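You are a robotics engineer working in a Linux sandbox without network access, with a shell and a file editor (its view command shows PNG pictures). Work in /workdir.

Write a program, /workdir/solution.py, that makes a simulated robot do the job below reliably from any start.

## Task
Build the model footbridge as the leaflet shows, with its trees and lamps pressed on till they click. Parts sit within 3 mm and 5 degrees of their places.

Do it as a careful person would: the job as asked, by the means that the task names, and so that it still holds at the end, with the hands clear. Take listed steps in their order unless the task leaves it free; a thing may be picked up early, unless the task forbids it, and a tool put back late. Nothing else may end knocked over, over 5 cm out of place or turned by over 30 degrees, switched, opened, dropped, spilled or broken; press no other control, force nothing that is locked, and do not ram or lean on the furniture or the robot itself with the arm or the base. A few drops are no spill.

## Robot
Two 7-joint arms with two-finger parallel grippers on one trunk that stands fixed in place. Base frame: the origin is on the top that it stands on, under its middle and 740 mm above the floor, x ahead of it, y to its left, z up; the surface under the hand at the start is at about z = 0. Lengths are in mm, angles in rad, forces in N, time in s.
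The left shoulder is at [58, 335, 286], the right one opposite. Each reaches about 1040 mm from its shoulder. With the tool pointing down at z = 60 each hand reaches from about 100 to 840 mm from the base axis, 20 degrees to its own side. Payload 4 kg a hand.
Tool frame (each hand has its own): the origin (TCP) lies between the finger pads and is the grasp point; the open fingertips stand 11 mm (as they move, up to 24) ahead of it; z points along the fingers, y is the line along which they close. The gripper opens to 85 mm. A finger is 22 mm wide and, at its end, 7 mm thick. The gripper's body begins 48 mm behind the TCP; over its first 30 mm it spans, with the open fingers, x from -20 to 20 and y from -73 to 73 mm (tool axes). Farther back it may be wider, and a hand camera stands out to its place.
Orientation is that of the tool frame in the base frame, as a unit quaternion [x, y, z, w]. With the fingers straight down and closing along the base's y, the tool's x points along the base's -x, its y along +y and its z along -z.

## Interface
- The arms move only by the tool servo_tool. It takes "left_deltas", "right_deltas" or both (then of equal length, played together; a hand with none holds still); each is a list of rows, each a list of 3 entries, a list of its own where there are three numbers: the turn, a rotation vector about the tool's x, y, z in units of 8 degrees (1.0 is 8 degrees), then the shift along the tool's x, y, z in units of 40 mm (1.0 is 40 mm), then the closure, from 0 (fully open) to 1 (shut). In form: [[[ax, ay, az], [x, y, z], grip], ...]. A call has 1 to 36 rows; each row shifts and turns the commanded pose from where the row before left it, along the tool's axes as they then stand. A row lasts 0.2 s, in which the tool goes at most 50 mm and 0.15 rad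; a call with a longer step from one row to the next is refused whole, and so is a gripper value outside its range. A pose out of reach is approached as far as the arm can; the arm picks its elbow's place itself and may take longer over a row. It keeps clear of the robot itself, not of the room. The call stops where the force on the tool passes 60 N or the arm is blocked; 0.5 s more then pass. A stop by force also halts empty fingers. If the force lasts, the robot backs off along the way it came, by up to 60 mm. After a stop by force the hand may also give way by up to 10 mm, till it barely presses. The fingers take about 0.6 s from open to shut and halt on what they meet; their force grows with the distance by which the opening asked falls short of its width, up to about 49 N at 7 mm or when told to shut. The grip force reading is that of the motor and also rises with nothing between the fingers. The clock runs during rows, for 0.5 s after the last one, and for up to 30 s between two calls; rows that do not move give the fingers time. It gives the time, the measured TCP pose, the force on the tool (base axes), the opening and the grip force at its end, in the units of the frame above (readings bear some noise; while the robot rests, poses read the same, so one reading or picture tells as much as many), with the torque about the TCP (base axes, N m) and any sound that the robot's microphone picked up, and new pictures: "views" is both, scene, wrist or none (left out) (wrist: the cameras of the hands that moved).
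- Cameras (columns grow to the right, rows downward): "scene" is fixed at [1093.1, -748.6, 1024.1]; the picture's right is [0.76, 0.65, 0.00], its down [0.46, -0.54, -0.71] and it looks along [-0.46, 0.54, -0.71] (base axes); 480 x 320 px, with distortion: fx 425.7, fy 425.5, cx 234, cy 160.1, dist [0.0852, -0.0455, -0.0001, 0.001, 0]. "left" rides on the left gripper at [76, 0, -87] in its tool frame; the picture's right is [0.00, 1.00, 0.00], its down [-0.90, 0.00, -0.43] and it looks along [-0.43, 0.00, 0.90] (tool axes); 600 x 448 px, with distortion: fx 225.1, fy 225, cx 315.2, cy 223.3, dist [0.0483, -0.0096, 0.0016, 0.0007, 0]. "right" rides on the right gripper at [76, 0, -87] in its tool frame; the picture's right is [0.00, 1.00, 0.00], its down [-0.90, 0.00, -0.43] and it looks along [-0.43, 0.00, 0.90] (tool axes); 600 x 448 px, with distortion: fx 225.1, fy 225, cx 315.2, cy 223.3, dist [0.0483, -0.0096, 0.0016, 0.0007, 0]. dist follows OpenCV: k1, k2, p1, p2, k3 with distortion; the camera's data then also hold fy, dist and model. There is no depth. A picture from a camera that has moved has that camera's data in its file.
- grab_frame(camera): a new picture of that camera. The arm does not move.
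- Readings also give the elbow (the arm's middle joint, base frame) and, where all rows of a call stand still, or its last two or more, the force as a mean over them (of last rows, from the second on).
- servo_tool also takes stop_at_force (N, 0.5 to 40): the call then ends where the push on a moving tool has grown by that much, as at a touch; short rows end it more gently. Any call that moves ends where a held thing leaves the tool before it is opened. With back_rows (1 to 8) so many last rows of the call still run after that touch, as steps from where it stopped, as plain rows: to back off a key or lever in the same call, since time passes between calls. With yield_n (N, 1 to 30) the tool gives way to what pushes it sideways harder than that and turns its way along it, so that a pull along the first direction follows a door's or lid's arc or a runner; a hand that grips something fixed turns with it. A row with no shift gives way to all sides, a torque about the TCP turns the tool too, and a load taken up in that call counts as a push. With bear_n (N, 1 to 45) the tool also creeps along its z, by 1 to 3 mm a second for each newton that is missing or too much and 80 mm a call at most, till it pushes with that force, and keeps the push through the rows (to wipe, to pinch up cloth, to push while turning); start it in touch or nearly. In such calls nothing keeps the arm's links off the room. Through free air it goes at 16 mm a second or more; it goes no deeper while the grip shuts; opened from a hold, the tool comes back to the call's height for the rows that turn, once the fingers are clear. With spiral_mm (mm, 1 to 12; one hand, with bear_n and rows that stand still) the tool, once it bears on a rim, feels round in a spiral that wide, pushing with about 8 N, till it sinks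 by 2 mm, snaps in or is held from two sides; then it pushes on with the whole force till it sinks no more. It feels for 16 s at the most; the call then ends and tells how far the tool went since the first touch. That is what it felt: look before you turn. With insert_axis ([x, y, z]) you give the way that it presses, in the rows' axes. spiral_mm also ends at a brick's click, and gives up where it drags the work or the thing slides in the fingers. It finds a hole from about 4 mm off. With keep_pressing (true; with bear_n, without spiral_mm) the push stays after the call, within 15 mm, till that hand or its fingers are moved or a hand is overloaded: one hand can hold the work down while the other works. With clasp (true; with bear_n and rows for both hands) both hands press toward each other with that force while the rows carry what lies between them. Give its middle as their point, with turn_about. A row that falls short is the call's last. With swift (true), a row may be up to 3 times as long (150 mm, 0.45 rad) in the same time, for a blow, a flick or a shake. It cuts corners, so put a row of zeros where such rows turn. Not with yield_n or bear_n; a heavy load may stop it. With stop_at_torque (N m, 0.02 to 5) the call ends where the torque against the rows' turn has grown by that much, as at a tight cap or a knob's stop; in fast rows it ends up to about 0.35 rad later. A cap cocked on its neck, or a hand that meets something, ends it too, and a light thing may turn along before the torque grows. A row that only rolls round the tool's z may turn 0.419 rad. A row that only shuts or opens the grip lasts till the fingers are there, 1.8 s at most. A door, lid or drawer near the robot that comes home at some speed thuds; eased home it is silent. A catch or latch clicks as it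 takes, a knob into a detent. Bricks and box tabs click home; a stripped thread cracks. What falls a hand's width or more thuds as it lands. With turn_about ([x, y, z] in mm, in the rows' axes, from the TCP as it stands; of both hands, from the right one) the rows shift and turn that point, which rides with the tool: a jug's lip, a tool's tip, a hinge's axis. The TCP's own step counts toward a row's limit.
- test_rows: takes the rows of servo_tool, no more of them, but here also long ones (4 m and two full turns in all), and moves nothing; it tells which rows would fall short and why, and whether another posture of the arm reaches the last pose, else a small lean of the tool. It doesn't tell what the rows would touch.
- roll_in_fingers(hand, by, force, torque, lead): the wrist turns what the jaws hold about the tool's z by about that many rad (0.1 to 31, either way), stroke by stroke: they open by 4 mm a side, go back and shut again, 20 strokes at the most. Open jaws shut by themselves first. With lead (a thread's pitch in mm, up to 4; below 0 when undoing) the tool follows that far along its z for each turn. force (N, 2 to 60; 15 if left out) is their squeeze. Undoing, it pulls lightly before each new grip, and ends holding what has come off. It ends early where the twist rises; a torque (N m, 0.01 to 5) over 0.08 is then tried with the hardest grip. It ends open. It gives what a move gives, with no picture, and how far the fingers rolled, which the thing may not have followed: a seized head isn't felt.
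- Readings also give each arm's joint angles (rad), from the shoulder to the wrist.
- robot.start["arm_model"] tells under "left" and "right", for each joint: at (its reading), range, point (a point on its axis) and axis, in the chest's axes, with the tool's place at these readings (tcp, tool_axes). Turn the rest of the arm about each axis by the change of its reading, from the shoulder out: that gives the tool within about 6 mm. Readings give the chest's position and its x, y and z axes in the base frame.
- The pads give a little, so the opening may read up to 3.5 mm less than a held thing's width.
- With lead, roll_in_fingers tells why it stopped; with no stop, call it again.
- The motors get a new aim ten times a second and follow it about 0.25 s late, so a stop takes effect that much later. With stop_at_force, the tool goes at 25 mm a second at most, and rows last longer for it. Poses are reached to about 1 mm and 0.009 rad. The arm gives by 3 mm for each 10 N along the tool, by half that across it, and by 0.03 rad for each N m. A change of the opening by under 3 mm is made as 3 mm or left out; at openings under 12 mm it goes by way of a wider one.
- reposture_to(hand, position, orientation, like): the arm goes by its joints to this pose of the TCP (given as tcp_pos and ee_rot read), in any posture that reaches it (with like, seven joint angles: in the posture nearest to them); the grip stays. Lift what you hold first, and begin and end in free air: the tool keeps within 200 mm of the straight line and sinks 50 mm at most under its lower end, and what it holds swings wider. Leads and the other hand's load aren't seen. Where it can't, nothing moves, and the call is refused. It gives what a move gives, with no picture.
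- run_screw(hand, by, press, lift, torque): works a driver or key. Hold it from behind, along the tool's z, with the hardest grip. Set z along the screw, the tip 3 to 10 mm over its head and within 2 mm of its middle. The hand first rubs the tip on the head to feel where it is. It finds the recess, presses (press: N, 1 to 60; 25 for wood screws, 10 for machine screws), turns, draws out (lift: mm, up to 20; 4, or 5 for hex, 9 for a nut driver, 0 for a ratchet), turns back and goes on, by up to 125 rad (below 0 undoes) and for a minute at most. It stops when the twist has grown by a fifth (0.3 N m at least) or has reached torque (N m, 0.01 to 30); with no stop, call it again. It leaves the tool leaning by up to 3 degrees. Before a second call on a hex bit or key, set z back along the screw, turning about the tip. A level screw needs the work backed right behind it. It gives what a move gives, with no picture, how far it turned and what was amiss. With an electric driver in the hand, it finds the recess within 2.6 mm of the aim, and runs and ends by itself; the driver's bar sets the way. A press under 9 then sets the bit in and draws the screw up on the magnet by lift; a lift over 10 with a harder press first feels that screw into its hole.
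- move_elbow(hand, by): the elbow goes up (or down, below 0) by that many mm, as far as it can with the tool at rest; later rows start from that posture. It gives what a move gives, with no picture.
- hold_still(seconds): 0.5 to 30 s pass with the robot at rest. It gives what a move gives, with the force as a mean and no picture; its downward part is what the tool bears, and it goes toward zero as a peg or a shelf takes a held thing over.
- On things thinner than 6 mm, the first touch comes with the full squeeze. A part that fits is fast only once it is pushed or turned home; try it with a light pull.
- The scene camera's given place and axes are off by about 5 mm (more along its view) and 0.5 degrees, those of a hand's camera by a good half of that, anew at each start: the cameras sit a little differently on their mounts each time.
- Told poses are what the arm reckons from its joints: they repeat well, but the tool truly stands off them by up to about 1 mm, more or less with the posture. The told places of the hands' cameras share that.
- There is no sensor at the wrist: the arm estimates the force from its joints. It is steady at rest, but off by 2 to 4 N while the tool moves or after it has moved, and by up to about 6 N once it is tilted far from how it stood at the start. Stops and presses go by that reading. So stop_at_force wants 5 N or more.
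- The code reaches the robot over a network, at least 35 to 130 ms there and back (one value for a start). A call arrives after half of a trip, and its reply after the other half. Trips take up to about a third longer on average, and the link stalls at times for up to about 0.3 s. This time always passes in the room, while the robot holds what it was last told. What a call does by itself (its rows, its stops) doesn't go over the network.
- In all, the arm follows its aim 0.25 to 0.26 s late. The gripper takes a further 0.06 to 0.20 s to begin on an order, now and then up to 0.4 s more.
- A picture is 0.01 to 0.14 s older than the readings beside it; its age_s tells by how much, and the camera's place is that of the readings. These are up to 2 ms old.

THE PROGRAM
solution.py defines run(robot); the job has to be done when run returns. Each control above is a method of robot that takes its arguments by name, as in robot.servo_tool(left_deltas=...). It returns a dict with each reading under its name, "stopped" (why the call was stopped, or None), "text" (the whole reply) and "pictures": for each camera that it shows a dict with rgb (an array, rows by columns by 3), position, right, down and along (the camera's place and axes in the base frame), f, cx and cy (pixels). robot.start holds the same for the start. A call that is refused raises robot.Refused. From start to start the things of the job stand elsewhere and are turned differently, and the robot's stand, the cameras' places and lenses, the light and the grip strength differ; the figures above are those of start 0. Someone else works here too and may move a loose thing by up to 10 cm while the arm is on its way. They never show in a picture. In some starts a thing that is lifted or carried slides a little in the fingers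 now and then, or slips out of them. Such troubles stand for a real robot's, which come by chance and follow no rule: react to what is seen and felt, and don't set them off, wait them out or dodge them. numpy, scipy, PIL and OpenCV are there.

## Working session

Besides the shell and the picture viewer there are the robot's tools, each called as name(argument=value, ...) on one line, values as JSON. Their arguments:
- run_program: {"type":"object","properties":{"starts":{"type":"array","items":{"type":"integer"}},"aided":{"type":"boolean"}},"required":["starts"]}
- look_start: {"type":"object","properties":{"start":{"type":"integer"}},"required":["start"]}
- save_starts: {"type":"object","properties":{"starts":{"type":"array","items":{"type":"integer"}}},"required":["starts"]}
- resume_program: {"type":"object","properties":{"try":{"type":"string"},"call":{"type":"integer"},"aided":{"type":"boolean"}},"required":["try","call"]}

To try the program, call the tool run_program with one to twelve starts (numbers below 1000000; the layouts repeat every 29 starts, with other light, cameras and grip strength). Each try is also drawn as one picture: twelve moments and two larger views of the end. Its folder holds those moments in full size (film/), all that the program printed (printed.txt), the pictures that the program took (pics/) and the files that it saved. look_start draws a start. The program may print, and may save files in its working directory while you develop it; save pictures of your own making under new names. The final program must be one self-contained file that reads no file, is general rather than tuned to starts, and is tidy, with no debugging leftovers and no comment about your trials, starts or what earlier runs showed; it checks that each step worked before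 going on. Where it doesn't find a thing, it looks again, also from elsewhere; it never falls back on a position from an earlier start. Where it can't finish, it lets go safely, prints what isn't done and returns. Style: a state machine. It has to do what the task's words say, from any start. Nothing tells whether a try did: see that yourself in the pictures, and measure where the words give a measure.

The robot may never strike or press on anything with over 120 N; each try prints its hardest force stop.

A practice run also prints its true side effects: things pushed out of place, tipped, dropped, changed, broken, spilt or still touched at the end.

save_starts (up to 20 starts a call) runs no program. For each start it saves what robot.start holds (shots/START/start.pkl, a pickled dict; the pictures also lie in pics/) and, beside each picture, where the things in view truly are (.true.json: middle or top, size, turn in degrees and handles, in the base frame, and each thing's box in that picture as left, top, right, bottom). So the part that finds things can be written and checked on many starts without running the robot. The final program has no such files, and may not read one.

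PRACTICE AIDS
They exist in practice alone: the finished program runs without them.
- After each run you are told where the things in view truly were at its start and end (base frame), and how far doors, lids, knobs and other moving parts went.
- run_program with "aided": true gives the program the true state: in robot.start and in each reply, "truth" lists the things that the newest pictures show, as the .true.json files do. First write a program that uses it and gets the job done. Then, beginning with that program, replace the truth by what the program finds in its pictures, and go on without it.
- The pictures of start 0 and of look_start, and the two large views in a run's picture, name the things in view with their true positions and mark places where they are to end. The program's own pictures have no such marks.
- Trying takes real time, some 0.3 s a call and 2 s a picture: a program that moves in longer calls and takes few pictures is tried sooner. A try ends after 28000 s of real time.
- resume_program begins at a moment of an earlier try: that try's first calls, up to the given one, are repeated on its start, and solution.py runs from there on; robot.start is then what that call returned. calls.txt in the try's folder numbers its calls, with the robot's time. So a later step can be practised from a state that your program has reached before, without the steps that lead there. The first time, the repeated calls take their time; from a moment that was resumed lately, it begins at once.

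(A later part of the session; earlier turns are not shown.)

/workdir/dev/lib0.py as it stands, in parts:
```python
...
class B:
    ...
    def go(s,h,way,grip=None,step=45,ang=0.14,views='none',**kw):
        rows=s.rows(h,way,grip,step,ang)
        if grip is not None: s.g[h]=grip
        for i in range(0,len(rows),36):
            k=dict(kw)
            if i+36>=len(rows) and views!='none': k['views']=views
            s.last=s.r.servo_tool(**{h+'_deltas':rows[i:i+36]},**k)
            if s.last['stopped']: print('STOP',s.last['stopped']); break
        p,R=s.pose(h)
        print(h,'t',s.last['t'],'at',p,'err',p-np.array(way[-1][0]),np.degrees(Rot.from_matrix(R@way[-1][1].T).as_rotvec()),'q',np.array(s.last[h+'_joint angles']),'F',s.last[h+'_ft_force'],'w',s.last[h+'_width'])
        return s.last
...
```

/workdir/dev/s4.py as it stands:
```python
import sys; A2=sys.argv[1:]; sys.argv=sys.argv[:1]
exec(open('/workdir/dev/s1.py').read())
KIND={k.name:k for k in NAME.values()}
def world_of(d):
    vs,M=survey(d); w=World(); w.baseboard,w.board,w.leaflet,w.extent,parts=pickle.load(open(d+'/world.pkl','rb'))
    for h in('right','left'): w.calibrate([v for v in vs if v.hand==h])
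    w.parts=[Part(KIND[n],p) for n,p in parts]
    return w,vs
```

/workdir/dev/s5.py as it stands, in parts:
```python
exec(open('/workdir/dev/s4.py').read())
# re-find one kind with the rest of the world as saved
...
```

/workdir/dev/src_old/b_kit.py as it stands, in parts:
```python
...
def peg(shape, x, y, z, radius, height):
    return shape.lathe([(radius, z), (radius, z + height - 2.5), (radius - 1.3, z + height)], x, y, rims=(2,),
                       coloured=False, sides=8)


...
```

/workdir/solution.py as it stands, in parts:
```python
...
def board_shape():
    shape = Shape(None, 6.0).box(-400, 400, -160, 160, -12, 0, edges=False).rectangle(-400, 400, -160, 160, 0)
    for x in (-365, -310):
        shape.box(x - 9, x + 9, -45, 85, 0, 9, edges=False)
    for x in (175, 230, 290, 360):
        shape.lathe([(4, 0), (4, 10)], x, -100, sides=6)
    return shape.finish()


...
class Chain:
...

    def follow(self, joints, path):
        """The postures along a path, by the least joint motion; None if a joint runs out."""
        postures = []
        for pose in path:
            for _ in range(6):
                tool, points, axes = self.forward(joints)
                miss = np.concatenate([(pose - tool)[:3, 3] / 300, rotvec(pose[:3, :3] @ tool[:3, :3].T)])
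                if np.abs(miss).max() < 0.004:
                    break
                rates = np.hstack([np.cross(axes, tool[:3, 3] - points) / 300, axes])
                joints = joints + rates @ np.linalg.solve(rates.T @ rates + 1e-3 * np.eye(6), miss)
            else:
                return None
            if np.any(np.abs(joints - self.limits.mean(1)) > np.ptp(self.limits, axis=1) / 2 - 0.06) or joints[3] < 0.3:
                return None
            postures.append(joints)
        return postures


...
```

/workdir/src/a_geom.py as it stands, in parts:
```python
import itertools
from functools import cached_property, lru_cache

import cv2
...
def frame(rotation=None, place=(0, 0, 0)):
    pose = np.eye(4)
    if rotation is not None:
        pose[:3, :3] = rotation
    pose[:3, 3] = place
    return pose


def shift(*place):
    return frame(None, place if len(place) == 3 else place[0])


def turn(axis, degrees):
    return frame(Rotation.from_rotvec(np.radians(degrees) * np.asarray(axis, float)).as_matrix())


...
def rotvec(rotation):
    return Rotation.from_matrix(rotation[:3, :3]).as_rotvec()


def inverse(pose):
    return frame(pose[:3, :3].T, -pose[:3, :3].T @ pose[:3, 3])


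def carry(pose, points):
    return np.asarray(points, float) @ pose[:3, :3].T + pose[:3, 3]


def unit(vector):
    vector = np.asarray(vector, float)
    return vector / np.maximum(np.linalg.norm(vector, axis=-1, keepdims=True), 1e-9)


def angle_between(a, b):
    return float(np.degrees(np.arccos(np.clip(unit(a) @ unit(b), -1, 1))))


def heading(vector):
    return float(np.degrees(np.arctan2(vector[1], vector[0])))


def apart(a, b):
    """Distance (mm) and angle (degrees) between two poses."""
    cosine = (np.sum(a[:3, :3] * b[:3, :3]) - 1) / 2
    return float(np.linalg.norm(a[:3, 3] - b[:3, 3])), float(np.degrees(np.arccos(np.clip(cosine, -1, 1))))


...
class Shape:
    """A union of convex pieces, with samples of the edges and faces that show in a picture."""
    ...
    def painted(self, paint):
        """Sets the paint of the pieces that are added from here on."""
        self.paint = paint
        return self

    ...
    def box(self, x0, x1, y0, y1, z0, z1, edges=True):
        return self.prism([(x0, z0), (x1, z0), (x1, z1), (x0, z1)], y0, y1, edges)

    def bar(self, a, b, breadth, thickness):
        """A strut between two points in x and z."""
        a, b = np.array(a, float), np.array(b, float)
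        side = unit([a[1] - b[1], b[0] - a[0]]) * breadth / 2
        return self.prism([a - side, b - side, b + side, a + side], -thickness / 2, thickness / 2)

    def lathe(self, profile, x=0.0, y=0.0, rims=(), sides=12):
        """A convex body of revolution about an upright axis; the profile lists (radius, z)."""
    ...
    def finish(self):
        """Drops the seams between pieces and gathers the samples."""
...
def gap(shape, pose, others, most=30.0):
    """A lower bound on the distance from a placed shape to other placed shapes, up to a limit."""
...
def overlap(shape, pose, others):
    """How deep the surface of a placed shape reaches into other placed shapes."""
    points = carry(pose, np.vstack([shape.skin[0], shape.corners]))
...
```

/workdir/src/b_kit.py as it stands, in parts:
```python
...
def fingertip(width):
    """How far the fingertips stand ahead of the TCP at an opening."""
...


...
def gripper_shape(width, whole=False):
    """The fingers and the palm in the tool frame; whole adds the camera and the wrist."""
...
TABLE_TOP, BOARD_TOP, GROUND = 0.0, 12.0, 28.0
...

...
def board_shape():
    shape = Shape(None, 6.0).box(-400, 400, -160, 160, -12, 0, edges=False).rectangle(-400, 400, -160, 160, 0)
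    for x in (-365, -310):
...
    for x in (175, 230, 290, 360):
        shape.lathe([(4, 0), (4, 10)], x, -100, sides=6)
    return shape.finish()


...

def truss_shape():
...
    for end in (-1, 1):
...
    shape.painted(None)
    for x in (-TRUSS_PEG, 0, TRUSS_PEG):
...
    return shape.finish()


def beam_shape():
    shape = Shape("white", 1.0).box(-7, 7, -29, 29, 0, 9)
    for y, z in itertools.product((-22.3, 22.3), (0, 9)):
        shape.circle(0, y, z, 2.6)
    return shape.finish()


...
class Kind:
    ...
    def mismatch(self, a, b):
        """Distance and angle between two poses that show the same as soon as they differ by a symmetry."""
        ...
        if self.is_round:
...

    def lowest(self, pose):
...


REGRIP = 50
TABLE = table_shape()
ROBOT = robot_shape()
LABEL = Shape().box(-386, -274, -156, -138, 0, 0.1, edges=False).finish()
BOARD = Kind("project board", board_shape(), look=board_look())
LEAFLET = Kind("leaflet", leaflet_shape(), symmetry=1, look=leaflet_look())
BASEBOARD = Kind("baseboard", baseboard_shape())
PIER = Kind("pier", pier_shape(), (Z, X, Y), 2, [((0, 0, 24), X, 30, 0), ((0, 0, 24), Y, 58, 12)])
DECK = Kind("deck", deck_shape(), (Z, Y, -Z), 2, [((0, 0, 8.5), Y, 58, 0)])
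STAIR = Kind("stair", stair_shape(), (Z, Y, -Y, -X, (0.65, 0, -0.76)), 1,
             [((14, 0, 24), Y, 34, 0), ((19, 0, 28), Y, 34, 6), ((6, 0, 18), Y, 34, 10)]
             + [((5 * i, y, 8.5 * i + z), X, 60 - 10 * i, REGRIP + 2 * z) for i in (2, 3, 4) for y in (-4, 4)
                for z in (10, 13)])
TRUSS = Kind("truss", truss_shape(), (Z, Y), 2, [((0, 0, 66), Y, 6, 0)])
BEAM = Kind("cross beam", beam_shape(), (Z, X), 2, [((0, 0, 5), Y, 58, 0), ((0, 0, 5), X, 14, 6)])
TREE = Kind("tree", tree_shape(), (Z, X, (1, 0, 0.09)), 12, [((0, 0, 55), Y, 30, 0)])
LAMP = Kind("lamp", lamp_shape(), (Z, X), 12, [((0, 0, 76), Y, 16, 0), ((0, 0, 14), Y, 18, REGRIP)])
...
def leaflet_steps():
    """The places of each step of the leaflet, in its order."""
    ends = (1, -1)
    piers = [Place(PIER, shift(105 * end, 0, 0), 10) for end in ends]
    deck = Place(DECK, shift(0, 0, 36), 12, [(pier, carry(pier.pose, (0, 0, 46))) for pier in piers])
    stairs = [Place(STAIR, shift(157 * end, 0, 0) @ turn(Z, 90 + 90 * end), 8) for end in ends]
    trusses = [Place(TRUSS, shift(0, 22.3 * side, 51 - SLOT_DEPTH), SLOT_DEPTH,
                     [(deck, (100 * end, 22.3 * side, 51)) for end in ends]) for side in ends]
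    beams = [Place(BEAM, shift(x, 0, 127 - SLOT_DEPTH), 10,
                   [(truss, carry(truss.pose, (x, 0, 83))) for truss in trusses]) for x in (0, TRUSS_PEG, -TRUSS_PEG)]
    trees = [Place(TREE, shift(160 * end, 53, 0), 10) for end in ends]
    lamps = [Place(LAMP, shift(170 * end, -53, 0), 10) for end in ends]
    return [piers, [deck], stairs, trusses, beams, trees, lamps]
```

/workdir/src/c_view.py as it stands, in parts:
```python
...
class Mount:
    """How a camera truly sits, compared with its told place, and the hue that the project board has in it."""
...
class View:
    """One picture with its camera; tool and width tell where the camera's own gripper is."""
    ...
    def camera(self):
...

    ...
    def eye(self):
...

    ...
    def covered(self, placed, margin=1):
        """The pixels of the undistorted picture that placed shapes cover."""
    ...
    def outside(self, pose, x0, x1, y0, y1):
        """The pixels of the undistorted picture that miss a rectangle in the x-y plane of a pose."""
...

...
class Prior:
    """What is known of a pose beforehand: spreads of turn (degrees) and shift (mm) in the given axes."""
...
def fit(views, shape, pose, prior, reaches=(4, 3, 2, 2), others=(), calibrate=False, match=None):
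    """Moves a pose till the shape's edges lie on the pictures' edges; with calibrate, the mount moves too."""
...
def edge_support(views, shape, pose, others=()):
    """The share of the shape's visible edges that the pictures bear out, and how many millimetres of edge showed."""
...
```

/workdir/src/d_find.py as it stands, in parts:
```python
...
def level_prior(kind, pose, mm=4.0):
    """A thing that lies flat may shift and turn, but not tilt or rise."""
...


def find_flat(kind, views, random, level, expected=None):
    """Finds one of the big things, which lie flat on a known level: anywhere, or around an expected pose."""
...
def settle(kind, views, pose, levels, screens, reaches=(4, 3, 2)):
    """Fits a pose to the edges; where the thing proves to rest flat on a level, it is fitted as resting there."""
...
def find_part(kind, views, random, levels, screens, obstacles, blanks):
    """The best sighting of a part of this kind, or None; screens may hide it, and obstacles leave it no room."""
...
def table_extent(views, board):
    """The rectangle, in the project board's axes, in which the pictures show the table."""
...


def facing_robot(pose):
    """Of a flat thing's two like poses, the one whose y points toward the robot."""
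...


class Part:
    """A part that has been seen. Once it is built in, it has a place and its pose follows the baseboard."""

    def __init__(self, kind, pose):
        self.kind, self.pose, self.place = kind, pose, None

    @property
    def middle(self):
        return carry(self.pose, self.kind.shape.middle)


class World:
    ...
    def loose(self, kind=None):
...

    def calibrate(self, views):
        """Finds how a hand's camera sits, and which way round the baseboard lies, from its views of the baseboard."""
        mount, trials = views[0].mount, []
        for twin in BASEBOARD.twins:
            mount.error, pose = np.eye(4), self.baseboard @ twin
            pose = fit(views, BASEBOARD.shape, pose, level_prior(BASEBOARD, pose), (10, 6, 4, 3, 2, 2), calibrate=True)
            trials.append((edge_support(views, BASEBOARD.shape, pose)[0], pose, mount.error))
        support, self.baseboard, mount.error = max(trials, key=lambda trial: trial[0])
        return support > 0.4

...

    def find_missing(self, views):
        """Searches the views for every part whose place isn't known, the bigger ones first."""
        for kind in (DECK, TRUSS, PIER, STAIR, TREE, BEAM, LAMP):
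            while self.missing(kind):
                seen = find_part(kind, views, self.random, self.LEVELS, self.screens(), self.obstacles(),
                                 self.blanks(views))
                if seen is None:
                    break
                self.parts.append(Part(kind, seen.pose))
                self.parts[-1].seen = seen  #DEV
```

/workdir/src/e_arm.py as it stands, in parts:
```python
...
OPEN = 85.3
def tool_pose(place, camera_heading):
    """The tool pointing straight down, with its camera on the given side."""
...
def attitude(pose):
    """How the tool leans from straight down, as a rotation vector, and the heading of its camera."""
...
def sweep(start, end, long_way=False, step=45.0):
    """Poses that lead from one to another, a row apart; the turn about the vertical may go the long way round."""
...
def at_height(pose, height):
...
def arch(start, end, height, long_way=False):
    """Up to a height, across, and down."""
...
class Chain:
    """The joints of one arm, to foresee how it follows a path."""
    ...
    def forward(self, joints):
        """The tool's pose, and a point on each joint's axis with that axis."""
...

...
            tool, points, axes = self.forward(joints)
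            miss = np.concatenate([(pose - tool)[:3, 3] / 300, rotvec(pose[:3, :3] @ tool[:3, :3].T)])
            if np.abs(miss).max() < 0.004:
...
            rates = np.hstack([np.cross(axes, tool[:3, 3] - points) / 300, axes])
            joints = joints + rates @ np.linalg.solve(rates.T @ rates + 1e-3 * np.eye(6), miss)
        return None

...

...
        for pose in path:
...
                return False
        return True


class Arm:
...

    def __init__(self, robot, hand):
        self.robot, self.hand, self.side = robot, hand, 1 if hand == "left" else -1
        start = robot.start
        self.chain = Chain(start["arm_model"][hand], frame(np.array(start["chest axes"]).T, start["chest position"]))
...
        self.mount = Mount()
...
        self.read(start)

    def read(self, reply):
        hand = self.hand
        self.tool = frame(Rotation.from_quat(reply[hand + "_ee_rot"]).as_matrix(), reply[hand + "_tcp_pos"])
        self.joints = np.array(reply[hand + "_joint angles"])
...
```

```bash
cd /workdir && python3 - <<'E'
p='src/b_kit.py'; s=open(p).read()
a=s.index('def truss_shape'); b=s.index('def beam_shape')
s=s[:a]+'''def truss_shape():
    shape = Shape("red").box(-118, 118, -3, 3, 2, 17).box(-83, 83, -3, 3, 67, 76)
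    shape.box(-116.5, 116.5, -1.5, 1.5, 0, 2, edges=False)
    for x in (-78, -39, 0, 39, 78):
        shape.bar((x, 16), (x, 68), 4, 4)
    for end in (-1, 1):
        shape.bar((115.5 * end, 13), (81 * end, 70), 6, 5.4)
        for x in (0, 39):
            shape.bar(((x - 1) * end, 14), ((x + 40) * end, 70), 3, 3)
    shape.painted(None)
    for x in (-TRUSS_PEG, 0, TRUSS_PEG):
        shape.peg(x, 0, 76, 2, 10)
    return shape.finish()


'''+s[b:]
s=s.replace("SLOT_DEPTH, TRUSS_PEG = 9.0, 67.5","SLOT_DEPTH, TRUSS_PEG = 9.0, 70.0")
s=s.replace("shift(x, 0, 127 - SLOT_DEPTH), 9,","shift(x, 0, 127 - SLOT_DEPTH), 10,")
s=s.replace("shape.box(x - 9, x + 9, -45, 85, 0, 9, edges=False)","shape.box(x - 9, x + 9, -42, 82, 0, 9, edges=False)")
open(p,'w').write(s)

p='src/e_arm.py'; s=open(p).read()
a=s.index('    def follow(self')
s=s[:a]+'''    def solve(self, joints, pose):
        """The posture nearest to the given one that reaches a pose close by, or None."""
        for _ in range(7):
            tool, points, axes = self.forward(joints)
            miss = np.concatenate([(pose - tool)[:3, 3] / 300, rotvec(pose[:3, :3] @ tool[:3, :3].T)])
            if np.abs(miss).max() < 0.004:
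                return joints
            rates = np.hstack([np.cross(axes, tool[:3, 3] - points) / 300, axes])
            joints = joints + rates @ np.linalg.solve(rates.T @ rates + 1e-3 * np.eye(6), miss)
        return None

    def allows(self, joints, margin):
        room = np.ptp(self.limits, axis=1) / 2 - np.abs(joints - self.limits.mean(1))
        return room.min() > margin and joints[3] > 0.24 + margin

    def follows(self, joints, path):
        """Whether the arm gets along a path by the least joint motion, with no joint running out."""
        for pose in path:
            joints = self.solve(joints, pose)
            if joints is None or not self.allows(joints, 0.04):
                return False
        return True


class Arm:
    """One arm with its gripper and camera."""

    def __init__(self, robot, hand):
        self.robot, self.hand, self.side = robot, hand, 1 if hand == "left" else -1
        start = robot.start
        self.chain = Chain(start["arm_model"][hand], frame(np.array(start["chest axes"]).T, start["chest position"]))
        self.home = shift(self.chain.shoulder * [1, 1, 0]) @ tool_pose((345, 180 * self.side, 330), 0)
        self.home_joints = np.array([-0.48, 0.2, 0, 1.6, 0, 1.34, 0.48])
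        self.mount = Mount()
        self.opening = OPEN
        self.read(start)

    def read(self, reply):
        hand = self.hand
        self.tool = frame(Rotation.from_quat(reply[hand + "_ee_rot"]).as_matrix(), reply[hand + "_tcp_pos"])
        self.joints = np.array(reply[hand + "_joint angles"])
        self.width = reply[hand + "_width"]
        self.reply = reply

    @property
    def body(self):
        return gripper_shape(round(self.width), True), self.tool

    def posture_at(self, pose):
        """The joint angles with which the arm would reach a pose from its home, or None."""
        joints = self.home_joints
        for between in sweep(self.home, pose)[::-3][::-1]:
            joints = self.chain.solve(joints, between)
            if joints is None:
                return None
        joints = (joints + np.pi) % (2 * np.pi) - np.pi
        return joints if self.chain.allows(joints, 0.14) else None

    def take_home_posture(self):
        """Goes home by the joints, which also sets the elbow back over the hand."""
        try:
            self.read(self.robot.reposture_to(hand=self.hand, position=self.home[:3, 3].tolist(),
                                              orientation=Rotation.from_matrix(self.home[:3, :3]).as_quat().tolist(),
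                                              like=self.home_joints.tolist()))
        except self.robot.Refused:
            return False
        return not self.reply["stopped"]

    def move(self, path, opening=None, rest=0, **options):
        """Runs along a path and rests there for some rows; tells whether it got through without a stop."""
        if opening is not None:
            self.opening = float(np.clip(opening, 0, OPEN))
        path = [self.tool, *path]
        path += path[-1:] * rest
        for first in range(0, len(path) - 1, 36):
            stretch = path[first:first + 37]
            steps = [inverse(a) @ b for a, b in zip(stretch, stretch[1:])]
            rows = [[(rotvec(step) / np.radians(8)).tolist(), (step[:3, 3] / 40).tolist(), 1 - self.opening / OPEN]
                    for step in steps]
            self.read(self.robot.servo_tool(**{self.hand + "_deltas": rows}, **options))
            distance, angle = apart(self.tool, stretch[-1])
            if self.reply["stopped"] or distance > 10 or angle > 3:
                return False
        return True

    def steer(self, pose, opening=None, within=0.25):
        """Goes straight to a pose, and makes up for what the arm falls short of it."""
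        for _ in range(4):
            if not self.move(sweep(self.tool, pose, step=25), opening, rest=2):
                return False
            distance, angle = apart(self.tool, pose)
            if distance < within and angle < 0.6 * within:
                break
        return True

    def feel(self, way, force, step):
        """Shifts the tool by a vector till it meets something with a force; tells whether it did."""
        self.move(sweep(self.tool, shift(way) @ self.tool, step=step), stop_at_force=force)
        return bool(self.reply["stopped"])

    def view(self, picture=None):
        picture = picture or self.robot.grab_frame(camera=self.hand)["pictures"][self.hand]
        return View(picture, self.mount, self.tool, self.width)
'''
open(p,'w').write(s)
E
cat > src/f_plan.py <<'E'


# ---------------------------------------------------------------- planning

BITES = ((11, 0), (6, 8), (3, 25))
SPREADS = ((9, 0), (5, 10), (3, 30))
MOST_LEAN, SEATING_LEAN = 62, 16


def lean(tool):
    return angle_between(tool[:3, 2], -Z)


class Grasp:
    """A way to hold a part: its pose in the tool frame and the width between the pads."""

    def __init__(self, kind, held, width, cost, seats):
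        self.held, self.width, self.cost, self.seats = held, width, cost, seats
        self.standoff = fingertip(width) - carry(held, kind.shape.corners)[:, 2].min() + 18


def grasps(kind, pose):
    """The ways to pinch a part at this pose that don't lean the tool too far, the cheapest first."""
    found = []
    twins, signs = (kind.twins, (1,)) if kind.is_round else (kind.twins[:1], (1, -1))
    for (point, axis, width, cost), degrees in itertools.product(kind.pinches, range(-180, 180, 15)):
        along = -turn(axis, degrees)[:3, 2]
        for twin, sign, (bite, shallow) in itertools.product(twins, signs, BITES):
            tool = twin @ frame(np.stack([np.cross(sign * axis, along), sign * axis, along], 1),
                                point + (bite - fingertip(width)) * along)
            leaning = lean(pose @ tool)
            if leaning < MOST_LEAN:
                found.append(Grasp(kind, inverse(tool), width, cost + shallow + leaning ** 2 / 100,
                                   cost < REGRIP and abs(degrees) < SEATING_LEAN))
    return sorted(found, key=lambda grasp: grasp.cost)


def squared(kind, pose, across):
    """A round part's pose, spun so that its y is level: across its length, or in the given direction if it stands."""
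    if not kind.is_round:
        return pose
    axis = pose[:3, 2]
    level = unit(np.cross(Z, axis) if abs(axis[2]) < 0.95 else across - (across @ axis) * axis)
    return frame(np.stack([np.cross(level, axis), level, axis], 1), pose[:3, 3])


class Transfer:
    """A planned move of one part: into a place of the model, or without one to a spot on the bench."""

    def __init__(self, part, arm, grasp, spreads, cost, place, end):
        self.part, self.arm, self.grasp, self.cost, self.place, self.end = part, arm, grasp, cost, place, end
        self.opening, self.release = (min(grasp.width + 2 * spread, OPEN) for spread in spreads)
        self.held = grasp.held
        self.depth = place.depth if place else 0

    def goal(self, world):
        """Where the part is to end; with a place, end only tells which way round."""
        return world.target(self.place) @ self.end if self.place else self.end

    @property
    def load(self):
        return self.part.kind.shape, self.arm.tool @ self.held


class Planner:
    """Chooses grasps, spots and routes that keep the hands and their loads clear of everything else."""

    def __init__(self, world, arms):
        self.world, self.arms = world, arms

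    def hand_room(self, part, pose, grasp, spreads):
        """The best spread of the fingers for a grasp of the part at a pose, with its cost; None if there's no room."""
        tool, floors, things = pose @ inverse(grasp.held), self.world.floors(), self.world.things(part)
        shut = gripper_shape(grasp.width, True)
        if gap(shut, tool, floors, 2) < 1.2 or gap(shut, tool, things, 3) < 2:
            return None
        options = []
        for spread, cost in spreads:
            shape = gripper_shape(min(grasp.width + 2 * spread, 85), True)
            ways = [tool @ shift(0, 0, -back) for back in np.linspace(0, grasp.standoff, 4)]
            room = min(gap(shape, way, things, 8) for way in ways)
            if room > 2 and all(gap(shape, way, floors + [(part.kind.shape, pose)], 2) > 1.2 for way in ways):
                options.append((cost + 4 * (8 - room), spread))
                if room > 6:
                    break
        return min(options, default=None)

    def shaft_cost(self, part, pose, grasp):
        """The cost of what a loaded hand would brush on the upright way to or from a pose."""
        things, hand = self.world.things(part), gripper_shape(grasp.width, True)
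        lifts = [shift(0, 0, rise) @ pose for rise in (14, 28, 45, 70, 100)]
        brushed = max(overlap(part.kind.shape, lift, things) for lift in lifts)
        return 10 * brushed + 10 * (3 - min(gap(hand, lift @ inverse(grasp.held), things, 3) for lift in lifts))

    def visit(self, arm, part, pose, grasp, spreads):
        """What it costs an arm to hold the part at a pose: cost, finger spread and wrist angle; or None."""
        tool = pose @ inverse(grasp.held)
        joints = arm.posture_at(tool)
        room = joints is not None and self.hand_room(part, pose, grasp, spreads)
        if not room:
            return None
        hover = at_height(shift(0, 0, 30) @ tool, 150)
        if not all(arm.chain.follows(joints, sweep(tool, far)) for far in (hover, tool @ shift(0, 0, -grasp.standoff))):
            return None
        return room[0] + self.shaft_cost(part, pose, grasp) + 20 * max(0.8 - joints[3], 0), room[1], joints[6]

    def cheapest(self, offers):
        """The best transfer among offers of (least cost, part, arm, grasp, place, end)."""
        best, pickups = None, {}
        for cost, part, arm, grasp, place, end in sorted(offers, key=lambda offer: offer[0]):
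            if best and cost > best.cost - 2:
                break
            if (arm, grasp) not in pickups:
                pickups[arm, grasp] = self.visit(arm, part, part.pose, grasp, SPREADS)
            pickup = pickups[arm, grasp]
            if pickup and (best is None or cost + pickup[0] < best.cost - 2):
                goal = self.world.target(place) @ end if place else end
                delivery = self.visit(arm, part, goal, grasp, ((4, 0), (2.5, 15)))
                if delivery:
                    cost += pickup[0] + delivery[0] + abs(pickup[2] - delivery[2])
                    if best is None or cost < best.cost:
                        best = Transfer(part, arm, grasp, (pickup[1], delivery[1]), cost, place, end)
        return best

    def arms_for(self, *points):
        """The arms that may reach all the points, each with a cost that grows with the stretch."""
        stretches = [(arm, max(np.linalg.norm((point - arm.chain.shoulder)[:2]) for point in points)) for arm in self.arms]
        return [(arm, stretch / 50) for arm, stretch in stretches if stretch < 860]

    def seating(self, parts, places):
        """The best transfer of one of the parts straight into one of the places."""
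        offers = []
        for part in parts:
            seating = [grasp for grasp in grasps(part.kind, part.pose) if grasp.seats]
            for place in places:
                for (arm, stretch), grasp in itertools.product(self.arms_for(part.middle, self.world.target(place)[:3, 3]), seating):
                    cost = stretch + grasp.cost + part.penalty + 2 * lean(inverse(grasp.held))
                    offers += [(cost, part, arm, grasp, place, twin) for twin in part.kind.twins]
        return self.cheapest(offers)

    def spots(self, part, toward):
        """Roomy points on the project board or the baseboard, near the way from a part toward a point."""
        world, reach = self.world, min(part.kind.shape.radius, 40)
        grids = [(world.board, 400, 160, 0), (world.baseboard, 70, 70, 150)]
        spots = [(np.linalg.norm(point - part.middle) / 2 + np.linalg.norm(point - toward) + cost, point)
                 for pose, long, wide, cost in grids
                 for point in carry(pose, list(itertools.product(np.arange(reach - long, long - reach, 20),
                                                                 np.arange(reach - wide, wide - reach, 20), [0])))]
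        room, obstacles, chosen = Shape().lathe([(reach + 22, 3), (reach + 22, 90)]).finish(), world.obstacles(part), []
        for cost, point in sorted(spots, key=lambda spot: spot[0]):
            if all(np.linalg.norm(point - other) > 45 for _, other in chosen) and gap(room, shift(point), obstacles, 2) > 1:
                chosen.append((cost / 10, point))
                if len(chosen) == 6:
                    break
        return chosen

    def staging(self, part, toward):
        """The best transfer of a part to a free spot, where it comes to stand as upright as it can."""
        kind, offers = part.kind, []
        spots, ways = self.spots(part, toward), grasps(kind, part.pose)
        for rest in kind.rests:
            tilt = angle_between(rest[:3, 2], Z)
            if tilt == 0 or tilt < angle_between(part.pose[:3, 2], Z) - 40:
                rest = shift(-carry(rest, kind.shape.middle) * [1, 1, 0] - kind.lowest(rest) * Z) @ rest
                leans = [(grasp, lean(rest @ inverse(grasp.held))) for grasp in ways]
                for (far, point), degrees in itertools.product(spots, range(0, 360, 30)):
                    end = shift(point) @ turn(Z, degrees + heading(self.world.baseboard[:3, 0])) @ rest
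                    offers += [(3 * tilt + far + stretch + grasp.cost + leaning ** 2 / 100, part, arm, grasp, None, end)
                               for arm, stretch in self.arms_for(part.middle, point)
                               for grasp, leaning in leans if leaning < MOST_LEAN]
        return self.cheapest(offers)

    def next_transfer(self, places):
        """A part goes straight in if it can; else it is stood up or brought nearer, or a neighbour makes way."""
        world = self.world
        for part in world.loose():
            part.pose = squared(part.kind, part.pose, world.baseboard[:3, 1])
        parts, toward = world.loose(places[0].kind), world.target(places[0])[:3, 3]
        transfer = self.seating(parts, places)
        if transfer:
            return transfer
        transfers = [transfer for transfer in (self.staging(part, toward) for part in parts) if transfer]
        if transfers:
            return min(transfers, key=lambda transfer: transfer.cost + transfer.part.penalty)
        neighbours = [(gap(other.kind.shape, other.pose, [(part.kind.shape, part.pose)], 60), other)
                      for part in parts for other in world.loose() if other not in parts]
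        asides = (self.staging(other, other.middle) for room, other in sorted(neighbours, key=lambda pair: pair[0]) if room < 60)
        return next(filter(None, asides), None)

    def route(self, arm, end, transfer=None):
        """The lowest arch to a pose that the arm can follow and that keeps it clear; a transfer gives its load."""
        others = [other.body for other in self.arms if other is not arm]
        obstacles = self.world.obstacles(*([transfer.part] if transfer else [])) + others
        bodies = [(arm.body[0], np.eye(4))] + ([(transfer.part.kind.shape, transfer.held)] if transfer else [])
        hang = max(pose[2, 3] - carry(pose @ offset, shape.corners)[:, 2].min()
                   for pose in (arm.tool, end) for shape, offset in bodies)
        for long_way in (False, True):
            for height in np.arange(hang + (75 if transfer else 125), 420, 15):
                start = at_height(arm.tool, height)
                if all(gap(shape, pose @ offset, obstacles, 16) > 15 for shape, offset in bodies
                       for pose in [start] + sweep(start, at_height(end, height), long_way)):
                    path = arch(arm.tool, end, height, long_way)
                    if arm.chain.follows(arm.joints, path):
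                        return path
                    break
        return None

    def viewpoint(self, arm, point, side, distance):
        """A pose from which the hand's camera, turned to a side, sees a point; None if the arm has none."""
        across = np.cross(unit((point - arm.chain.shoulder) * [1, 1, 0]), Z)
        for farther, leaning in itertools.product((0, 45, 90), (0, 15, 30, -20, -35)):
            pose = shift(point) @ turn(across, leaning) @ tool_pose((distance + farther) * Z, side)
            if gap(arm.body[0], pose, self.world.obstacles(), 25) > 20 and arm.posture_at(pose) is not None:
                return pose
        return None
E
```

```text
(no output)
```

```bash
cd /workdir && python3 - <<'E'
p='src/d_find.py'; s=open(p).read()
a=s.index('class Part:')
s=s[:a]+'''def measure_hold(view, kind, held):
    """The pose of a held part in the tool frame, and how well the picture bears it out."""
    pose, pads = view.tool @ held, carry(inverse(held), (0, 0, 10))
    prior = Prior(pose, np.array([1, 2, 1]), np.array([1.5, 0.6, 0.7]), view.tool, pads)
    pose = fit([view], kind.shape, pose, prior, (5, 4, 3, 2, 2))
    return inverse(view.tool) @ pose, edge_support([view], kind.shape, pose)[0]


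class Part:
    """A part that has been seen. Once it is built in, it has a place and its pose follows the baseboard."""

    def __init__(self, kind, pose):
        self.kind, self.pose, self.place = kind, pose, None
        self.penalty = 0

    @property
    def middle(self):
        return carry(self.pose, self.kind.shape.middle)


class World:
    """What is known of the things on the table."""

    LEVELS = (TABLE_TOP, BOARD_TOP, BOARD_TOP, BOARD_TOP)

    def __init__(self):
        self.random = np.random.default_rng(0)
        self.baseboard = self.board = self.leaflet = self.extent = None
        self.steps = leaflet_steps()
        self.places = [place for step in self.steps for place in step]
        self.parts = []

    def screens(self, *without):
        """The things that stand up from the table and may hide others."""
        things = [(part.kind.shape, part.pose) for part in self.parts if part not in without]
        return things + ([] if self.leaflet is None else [(LEAFLET.shape, self.leaflet)])

    def things(self, *without):
        return self.screens(*without) + [(ROBOT, np.eye(4))]

    def floors(self):
        flat = (BOARD.shape, self.board), (BASEBOARD.shape, self.baseboard), (TABLE, np.eye(4))
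        return [(shape, pose) for shape, pose in flat if pose is not None]

    def obstacles(self, *without):
        return self.things(*without) + self.floors()

    def blanks(self, views, *without):
        """For each view, the pixels in which no further part can be: off the table, or on known things."""
        table = self.board @ shift(0, 0, TABLE_TOP - BOARD_TOP)
        known = self.things(*without) + [(LABEL, self.board)]
        return [view.outside(table, *self.extent) | view.covered(known, 2) for view in views]

    def loose(self, kind=None):
        return [part for part in self.parts if part.place is None and kind in (None, part.kind)]

    def missing(self, kind):
        return sum(place.kind is kind for place in self.places) - sum(part.kind is kind for part in self.parts)

    def open_places(self):
        """The empty places of the leaflet's first step that isn't finished."""
        return next(filter(None, ([place for place in step if place.part is None] for step in self.steps)), [])

    def target(self, place):
        """The pose that a part takes in a place, given where the parts that carry it truly stand."""
        if not place.holds:
            return self.baseboard @ place.pose
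        planned = np.array([point for _, point in place.holds]) * [1, 1, 0]
        actual = np.array([carry(inverse(self.baseboard) @ holder.part.pose @ inverse(holder.pose), point)
                           for holder, point in place.holds]) * [1, 1, 0]
        spin = turn(Z, heading(actual[1] - actual[0]) - heading(planned[1] - planned[0]))
        return self.baseboard @ shift(actual.mean(0)) @ spin @ shift(-planned.mean(0)) @ place.pose

    def sits_in(self, part, place):
        distance, angle = part.kind.mismatch(part.pose, self.baseboard @ place.pose)
        return distance < 2.6 and angle < 4.5

    def build_in(self, part, place):
        part.pose = min((part.pose @ twin for twin in part.kind.twins),
                        key=lambda pose: apart(pose, self.baseboard @ place.pose)[1])
        part.place, place.part = place, part

    def forget(self, part):
        self.parts.remove(part)
        if part.place:
            part.place.part = None

    def move_baseboard(self, pose):
        for part in self.parts:
            if part.place:
                part.pose = pose @ inverse(self.baseboard) @ part.pose
        self.baseboard = pose

    def track_baseboard(self, views):
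        """Fits the baseboard anew, as these views show it; tells whether it is still about where it was."""
        level = shift(*self.baseboard[:2, 3], GROUND) @ turn(Z, heading(self.baseboard[:3, 0]))
        prior, screens = Prior(level, np.array([0.3, 0.3, 1]), np.array([2, 2, 0.8])), self.screens()
        pose = fit(views, BASEBOARD.shape, self.baseboard, prior, (5, 3, 2, 2), screens)
        found = edge_support(views, BASEBOARD.shape, pose, screens)[0] > 0.36
        if found:
            self.move_baseboard(pose)
        return found

    def refit(self, part, views, degrees, mm):
        """Fits a part anew near its known pose; gives how well the views bear it out, and the edge that showed."""
        shape, screens = part.kind.shape, self.screens(part)
        reaches = (3, 2, 2) if np.max(mm) < 1 else (5, 3, 2, 2)
        part.pose = fit(views, shape, part.pose, Prior(part.pose, degrees, mm, about=shape.middle), reaches, screens)
        return edge_support(views, shape, part.pose, screens)

    def calibrate(self, views):
        """Finds how a hand's camera sits, and which way round the baseboard lies, from its views of the baseboard."""
        mount, trials = views[0].mount, []
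        for twin in BASEBOARD.twins:
            mount.error, pose = np.eye(4), self.baseboard @ twin
            pose = fit(views, BASEBOARD.shape, pose, level_prior(BASEBOARD, pose), (10, 6, 4, 3, 2, 2), calibrate=True)
            trials.append((edge_support(views, BASEBOARD.shape, pose)[0], pose, mount.error))
        support, self.baseboard, mount.error = max(trials, key=lambda trial: trial[0])
        return support > 0.4

    def find_bench(self, views):
        """Finds the project board, the leaflet and the table's rim."""
        board = find_flat(BOARD, views, self.random, TABLE_TOP, facing_robot(self.baseboard) @ shift(0, -70, 0))
        if board is None:
            return False
        self.board = fit(views, BOARD.shape, board, level_prior(BOARD, board), (8, 5, 3, 2))
        self.extent = table_extent(views, self.board)
        leaflet = find_flat(LEAFLET, views, self.random, TABLE_TOP, self.board @ shift(0, 190, 0) @ turn(Z, -90))
        if leaflet is not None:
            self.leaflet = fit(views, LEAFLET.shape, leaflet, level_prior(LEAFLET, leaflet), (8, 5, 3, 2))
        return leaflet is not None

    def find_missing(self, views):
        """Searches the views for every part whose place isn't known, the bigger ones first."""
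        for kind in (DECK, TRUSS, PIER, STAIR, TREE, BEAM, LAMP):
            while self.missing(kind):
                seen = find_part(kind, views, self.random, self.LEVELS, self.screens(), self.obstacles(),
                                 self.blanks(views))
                if seen is None:
                    break
                self.parts.append(Part(kind, seen.pose))
                self.parts[-1].seen = seen  #DEV
'''
open(p,'w').write(s)
p='src/a_geom.py'; s=open(p).read()
s=s.replace("import itertools\n","import itertools\nfrom enum import Enum, auto\n")
open(p,'w').write(s)
E
cat > src/g_job.py <<'E'


# ---------------------------------------------------------------- the job

# Stops of a hand's tour over its half of the bench: along the baseboard, away from the robot, height, camera side.
TOUR = ((40, 10, 120, 180), (330, -10, 175, 180), (430, 50, 175, -90), (310, 50, 175, -90), (200, 50, 175, -90),
        (60, 0, 120, -90), (70, 0, 120, 0), (150, -20, 175, 0), (340, 130, 175, 0))


class State(Enum):
    LOCATE = auto()
    SURVEY = auto()
    CHOOSE = auto()
    APPROACH = auto()
    GRASP = auto()
    CARRY = auto()
    ALIGN = auto()
    SEAT = auto()
    PRESS = auto()
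    RELEASE = auto()
    CHECK = auto()
    SEARCH = auto()
    FINISH = auto()
    DONE = auto()


class Builder:
    """The state machine. Each state is a method that does its work and gives the next state."""

    def __init__(self, robot):
        self.robot, self.world = robot, World()
        self.arms = [Arm(robot, hand) for hand in ("right", "left")]
        self.planner = Planner(self.world, self.arms)
        self.transfer = None
        self.tries = 0
        self.setbacks = 0

    def run(self):
        state = State.LOCATE
        while state is not State.DONE:
            state = getattr(self, state.name.lower())()

    # -------------------------------------------- helpers

    def setback(self, reason, state):
        print("setback:", reason)
        self.setbacks += 1
        return state if self.setbacks < 6 else State.FINISH

    def park(self, arm):
        if apart(arm.tool, arm.home)[0] > 20:
            path = self.planner.route(arm, arm.home)
            if path:
                arm.move(path, OPEN)
            if np.abs(arm.joints - arm.home_joints).max() > 0.35:
                arm.take_home_posture()

    def travel(self, arm, end, opening=None, transfer=None):
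        """Brings a hand to a pose over everything that is in the way, with the other hand parked."""
        for other in self.arms:
            if other is not arm:
                self.park(other)
        path = self.planner.route(arm, end, transfer)
        return bool(path) and arm.move(path, opening, rest=3)

    def look_at(self, arm, point, side, distance):
        """A list of the view of a point, which is empty if the hand can't get there."""
        pose = self.planner.viewpoint(arm, point, side, distance)
        return [arm.view()] if pose is not None and self.travel(arm, pose, OPEN) else []

    def tour(self, arm):
        bench = facing_robot(self.world.baseboard)
        return [view for along, away, distance, side in TOUR
                for view in self.look_at(arm, carry(bench, (along * arm.side, -away, 0)),
                                         heading(-bench[:3, 1]) + side * arm.side, distance)]

    # -------------------------------------------- states

    def locate(self):
        pictures = self.robot.start["pictures"]
        views = [arm.view(pictures[arm.hand]) for arm in self.arms] + [View(pictures["scene"], Mount())]
        self.world.baseboard = find_flat(BASEBOARD, views, self.world.random, GROUND - 14)
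        for arm in self.arms[::-1]:
            arm.take_home_posture()
        return State.SURVEY

    def survey(self):
        world, views = self.world, []
        for arm in self.arms:
            seen = self.tour(arm)
            world.calibrate(seen)
            views += seen
        world.find_bench(views)
        world.find_missing(views)
        return State.CHOOSE

    def choose(self):
        places = self.world.open_places()
        if not places:
            return State.FINISH
        self.transfer = self.planner.next_transfer(places)
        return State.APPROACH if self.transfer else self.setback("no plan", State.FINISH)

    def approach(self):
        world, job = self.world, self.transfer
        arm, part = job.arm, job.part
        tool = part.pose @ inverse(job.held)
        if not self.travel(arm, tool @ shift(0, 0, -job.grasp.standoff), max(job.opening, 60)):
            return self.setback("could not reach the " + part.kind.name, State.CHOOSE)
        views, before = [arm.view()], part.pose
        part.pose = settle(part.kind, views, part.pose, world.LEVELS, world.screens(part))
        if edge_support(views, part.kind.shape, part.pose, world.screens(part))[0] < 0.35:
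            part.pose = before
            world.forget(part)
            return self.setback("the " + part.kind.name + " isn't where it was", State.SEARCH)
        return State.GRASP

    def grasp(self):
        job = self.transfer
        arm, part = job.arm, job.part
        tool = part.pose @ inverse(job.held)
        arm.steer(tool @ shift(0, 0, -job.grasp.standoff), job.opening, 0.6)
        if arm.feel(tool[:3, 3] - arm.tool[:3, 3], 8, 4):
            arm.move(sweep(arm.tool, arm.tool @ shift(0, 0, -job.grasp.standoff)))
            self.world.forget(part)
            return self.setback("the fingers met something", State.SEARCH)
        arm.steer(tool, within=0.5)
        job.held = inverse(arm.tool) @ part.pose
        arm.move([], job.grasp.width + 3.5, rest=1)
        arm.move([], 0, rest=3)
        if abs(arm.width - job.grasp.width) > 4.5:
            arm.move([], job.opening, rest=1)
            arm.move(sweep(arm.tool, arm.tool @ shift(0, 0, -job.grasp.standoff)))
            self.world.forget(part)
            return self.setback("missed the " + part.kind.name, State.SEARCH)
        arm.move(sweep(arm.tool, shift(0, 0, 21) @ arm.tool, step=7))
        self.tries = 0
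        return State.CARRY

    def carry(self):
        job = self.transfer
        hover = shift(0, 0, job.depth + 14) @ job.goal(self.world) @ inverse(job.held)
        arrived = self.travel(job.arm, hover, transfer=job)
        if job.arm.width < job.grasp.width - 4.5:
            self.world.forget(job.part)
            return self.setback("the " + job.part.kind.name + " slipped out", State.SEARCH)
        if not arrived:
            return self.setback("the way was blocked", State.CARRY)
        return State.ALIGN

    def align(self):
        world, job = self.world, self.transfer
        arm, part = job.arm, job.part
        for _ in range(3):
            view = arm.view()
            job.held, support = measure_hold(view, part.kind, job.held)
            part.pose = arm.tool @ job.held
            if job.place:
                world.track_baseboard([view])
                for holder in dict(job.place.holds):
                    world.refit(holder.part, [view], np.array([0.4, 0.4, 0.6]), np.array([0.6, 0.6, 0.3]))
            hover = shift(0, 0, job.depth + 3) @ job.goal(world)
            distance, angle = apart(part.pose, hover)
            arm.steer(hover @ inverse(job.held))
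            if distance < 0.8 and angle < 0.8:
                break
        return State.SEAT

    def seat(self):
        job = self.transfer
        arm, goal = job.arm, job.goal(self.world)
        arm.feel(-(job.depth + 9) * Z, 7, 1.5)
        left = (arm.tool @ job.held - goal)[2, 3]
        if job.place and 1.8 < left < job.depth - 2.5 and not job.place.needs_click:
            arm.feel(-(left + 8) * Z, 18, 1.0)
            left = (arm.tool @ job.held - goal)[2, 3]
        if job.place and job.place.needs_click and left < job.depth - 2.5:
            return State.PRESS
        if left < 1.8 or not job.place:
            return State.RELEASE
        self.tries += 1
        arm.steer(shift(0, 0, job.depth + 5) @ goal @ inverse(job.held), within=1)
        return self.setback("the " + job.part.kind.name + " stood on a rim", State.ALIGN)

    def press(self):
        arm = self.transfer.arm
        for force in (15, 25, 40):
            arm.feel(-20 * Z, force, 1.0)
            if "click" in arm.reply["text"]:
                break
        return State.RELEASE

    def release(self):
        job = self.transfer
        arm = job.arm
        job.part.pose = arm.tool @ job.held
        arm.move([], job.release, rest=3)
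        arm.move(sweep(arm.tool, arm.tool @ shift(0, 0, -job.grasp.standoff), step=12))
        arm.move([], max(job.release, 60), rest=3)
        return State.CHECK

    def check(self):
        world, job = self.world, self.transfer
        part, views = job.part, [job.arm.view()]
        if job.place:
            world.track_baseboard(views)
            part.pose = job.goal(world)
        support, _ = world.refit(part, views, 2, 1.5)
        if support < 0.35:
            world.forget(part)
            return self.setback("the " + part.kind.name + " didn't stay", State.SEARCH)
        if job.place and world.sits_in(part, job.place):
            world.build_in(part, job.place)
        return State.CHOOSE

    def search(self):
        world = self.world
        point = self.transfer.part.middle * [1, 1, 0] + BOARD_TOP * Z
        arm = min(self.arms, key=lambda arm: np.linalg.norm(arm.chain.shoulder - point))
        world.find_missing([view for side in (180, 90, 0, -90) for view in self.look_at(arm, point, side, 150)])
        return State.CHOOSE

    def finish(self):
        for arm in self.arms:
            if arm.opening == 0:
                arm.feel(-250 * Z, 7, 4)
                arm.move([], arm.width + 10, rest=3)
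            self.park(arm)
        undone = [place.kind.name for place in self.world.places if place.part is None]
        print("Not in place: " + ", ".join(undone) if undone else "The footbridge is built.")
        return State.DONE


def run(robot):
    Builder(robot).run()
E
cat > dev/hooks.py <<'E'


# ---- development hooks
import pickle, time, traceback
np.set_printoptions(precision=2, suppress=True, linewidth=200)
LOG=open('log.txt','w'); SNAPS=[]; B=[None]; CUR=['']; CALLS=[0]
def log(*a): print(*a,file=LOG,flush=True)
def pshow(T): return '%s r%s'%(T[:3,3],np.degrees(rotvec(T)))
def eshow(T): return '%s e%s'%(T[:3,3].round(1),np.degrees(Rotation.from_matrix(T[:3,:3]).as_euler('xyz')).round(1))
def wsnap():
    b=B[0]; w=b.world; j=b.transfer
    return dict(baseboard=w.baseboard,board=w.board,leaflet=w.leaflet,extent=w.extent,
        parts=[(p.kind.name,p.pose,w.places.index(p.place) if p.place else None) for p in w.parts],
        job=j and dict(kind=j.part.kind.name,index=w.parts.index(j.part) if j.part in w.parts else None,held=j.held,planned=j.grasp.held,width=j.grasp.width,place=w.places.index(j.place) if j.place else None,end=j.end,hand=j.arm.hand),
        mounts={a.hand:(a.mount.error,a.mount.board_hue) for a in b.arms},arms={a.hand:(a.tool,a.joints,a.width) for a in b.arms})
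def wrap(owner,name,after):
    old=owner[name] if isinstance(owner,dict) else getattr(owner,name)
    def new(*a,**k):
        r=old(*a,**k); after(r,*a,**k); return r
    if isinstance(owner,dict): owner[name]=new
    else: setattr(owner,name,new)
def on_view(v,arm,picture=None):
    n=len(SNAPS); cv2.imwrite('v%03d.png'%n,np.ascontiguousarray(v.rgb[:,:,::-1]))
    pic=dict(right=v.told[:3,0],down=v.told[:3,1],along=v.told[:3,2],position=v.told[:3,3],f=v.focal[0],fy=v.focal[1],cx=v.centre[0],cy=v.centre[1],dist=v.dist)
    SNAPS.append(dict(pic=pic,hand=arm.hand,tool=arm.tool,width=arm.width,state=CUR[0],world=wsnap())); v.number=n
    log('  view',n,arm.hand)
wrap(Arm,'view',on_view)
def on_read(r,arm,reply):
    if B[0] is None: return
    CALLS[0]+=1; j=B[0].transfer; extra=''
    if j and CUR[0] in('align','seat','press','release') and j.arm is arm:
        try:
            g=j.goal(B[0].world); p=arm.tool@j.held; extra=' off %s %.2f'%(B[0].world.baseboard[:3,:3].T@(p-g)[:3,3],apart(p,g)[1])
        except Exception: pass
    odd={k:v for k,v in reply.items() if not k.startswith(('left','right','chest')) and k not in('t','text','stopped','pictures','arm_model')}
    log('  t%.1f %s tcp%s w%.1f g%.0f F%s%s %s %s'%(reply['t'],arm.hand[0],arm.tool[:3,3].round(1),arm.width,reply[arm.hand+'_gripper_force'],np.round(reply[arm.hand+'_ft_force'],0),extra,reply.get('stopped') or '',odd or ''))
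    known=('t:','left_','right_','chest')
    rest=[l for l in reply.get('text','').split('\n') if l.strip() and not l.startswith(known)]
    if rest: log('     text:',' | '.join(rest)[:400])
wrap(Arm,'read',on_read)
wrap(globals(),'measure_hold',lambda r,view,kind,held,*a,**k: log('  hold: from planned',pshow(r[0]@inverse(B[0].transfer.grasp.held)),'change',pshow(r[0]@inverse(held)),'support %.2f'%r[1]))
wrap(World,'track_baseboard',lambda r,w,views: log('  baseboard',r,eshow(w.baseboard),'support %.2f %d'%edge_support(views,BASEBOARD.shape,w.baseboard,w.screens())))
wrap(World,'refit',lambda r,w,part,*a,**k: log('  refit',part.kind.name,eshow(inverse(w.baseboard)@part.pose),'support %.2f %d'%r))
wrap(World,'calibrate',lambda r,w,views: log('  calibrate',r,len(views),pshow(views[0].mount.error),eshow(w.baseboard)))
wrap(World,'find_missing',lambda r,w,views,*a,**k: log('\n'.join('  part %s %s %s %s'%(p.kind.name,p.middle.round(1),eshow(p.pose).split(' e')[1],'%.2f c%.2f'%(p.seen.support,p.seen.colour) if hasattr(p,'seen') else '') for p in w.parts if not p.place)))
def on_plan(j,pl,places):
    if j:
        tool=j.part.pose@inverse(j.held); end=j.goal(pl.world)@inverse(j.held)
        log('  plan',j.part.kind.name,j.part.middle.round(),j.arm.hand,'place',pl.world.places.index(j.place) if j.place else eshow(j.end),'cost %.0f width %d open %.0f/%.0f lean %.0f/%.0f cam %.0f/%.0f'%(j.cost,j.grasp.width,j.opening,j.release,lean(tool),lean(end),attitude(tool)[1],attitude(end)[1]),'tcp in part',inverse(j.held)[:3,3])
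wrap(Planner,'next_transfer',on_plan)
wrap(Planner,'route',lambda r,pl,arm,end,*a,**k: r is None and log('  NO ROUTE',arm.hand,eshow(end),arm.joints))
def staged(name):
    old=getattr(Builder,name)
    def new(self):
        CUR[0]=name; t=time.process_time(); log(name.upper()); r=old(self)
        if time.process_time()-t>3: log('  cpu %.0f s'%(time.process_time()-t))
        return r
    setattr(Builder,name,new)
for s_ in State:
    if s_ is not State.DONE: staged(s_.name.lower())
wrap(Builder,'setback',lambda r,b,reason,*a,**k: log('  SETBACK',reason))
def run(robot):
    b=Builder(robot); B[0]=b
    try: b.run()
    except Exception: traceback.print_exc(file=LOG); print(traceback.format_exc()[-900:])
    finally:
        pickle.dump(dict(snaps=SNAPS,end=wsnap(),start={k:v for k,v in robot.start.items() if k!='pictures'}),open('snaps.pkl','wb')); LOG.flush()
        print('views',len(SNAPS),'calls',CALLS[0],'cpu %.0f'%time.process_time())
E
cat > /tmp/t.py <<'E'
exec(open('/workdir/dev/s4.py').read())
class FakeRobot:
    def __init__(s,n): s.start=pickle.load(open('/workdir/shots/%d/start.pkl'%n,'rb'))
for d in A2:
    s=int(d.split('start')[1]); w=World(); w.baseboard,w.board,w.leaflet,w.extent,parts=pickle.load(open(d+'/world.pkl','rb'))
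    w.parts=[Part(KIND[n],p) for n,p in parts]
    arms=[Arm(FakeRobot(s),h) for h in('right','left')]
    for a in arms:
        a.home_joints=a.chain.solve(a.home_joints,a.home) if 0 else a.home_joints; a.tool=a.home; a.joints=a.chain.solve(a.home_joints,a.home)
    print(s,arms[0].joints,arms[1].joints); pl=Planner(w,arms)
    for n in range(25):
        places=w.open_places()
        if not places: break
        t0=time.time(); j=pl.next_transfer(places)
        if not j: print('  NO PLAN',places[0].kind.name,[(p.middle.round(),angle_between(p.pose[:3,2],Z)) for p in w.loose(places[0].kind)]); break
        tool=j.part.pose@inverse(j.held); end=j.goal(w)@inverse(j.held)
        print('  %.1fs'%(time.time()-t0),j.part.kind.name,j.part.middle.round(),j.arm.hand,w.places.index(j.place) if j.place else j.end[:3,3].round(),'cost %.0f width %d open %.0f/%.0f lean %.0f/%.0f cam %.0f/%.0f'%(j.cost,j.grasp.width,j.opening,j.release,lean(tool),lean(end),attitude(tool)[1],attitude(end)[1]),inverse(j.held)[:3,3])
        j.part.pose=j.goal(w)
        if j.place: w.build_in(j.part,j.place)
E
cp /tmp/t.py dev/p1.py; OMP_NUM_THREADS=1 timeout 500 python3 dev/p1.py runs/005_start0
```

```text
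0 [-0.49  0.2   0.01  1.56 -0.    1.38  0.5 ] [-0.49  0.19  0.01  1.57 -0.    1.38  0.5 ]
  0.3s pier [520. 297.  36.] left 0 cost 23 width 58 open 76/66 lean 0/0 cam 95/90 [ 0.    0.   32.57]
  0.2s pier [507. 213.  36.] left 1 cost 26 width 58 open 76/66 lean 0/0 cam 6/-90 [ 0.    0.   32.57]
  0.1s deck [611. -70.  20.] right 2 cost 20 width 58 open 76/66 lean 0/0 cam -90/-90 [ 0.    0.   22.07]
  0.5s stair [400. 366.  31.] left 3 cost 27 width 34 open 52/42 lean 23/0 cam 45/-90 [14.    0.   41.38]
  NO PLAN stair [(array([312., 221.,  17.]), 89.99984214265947)]
```

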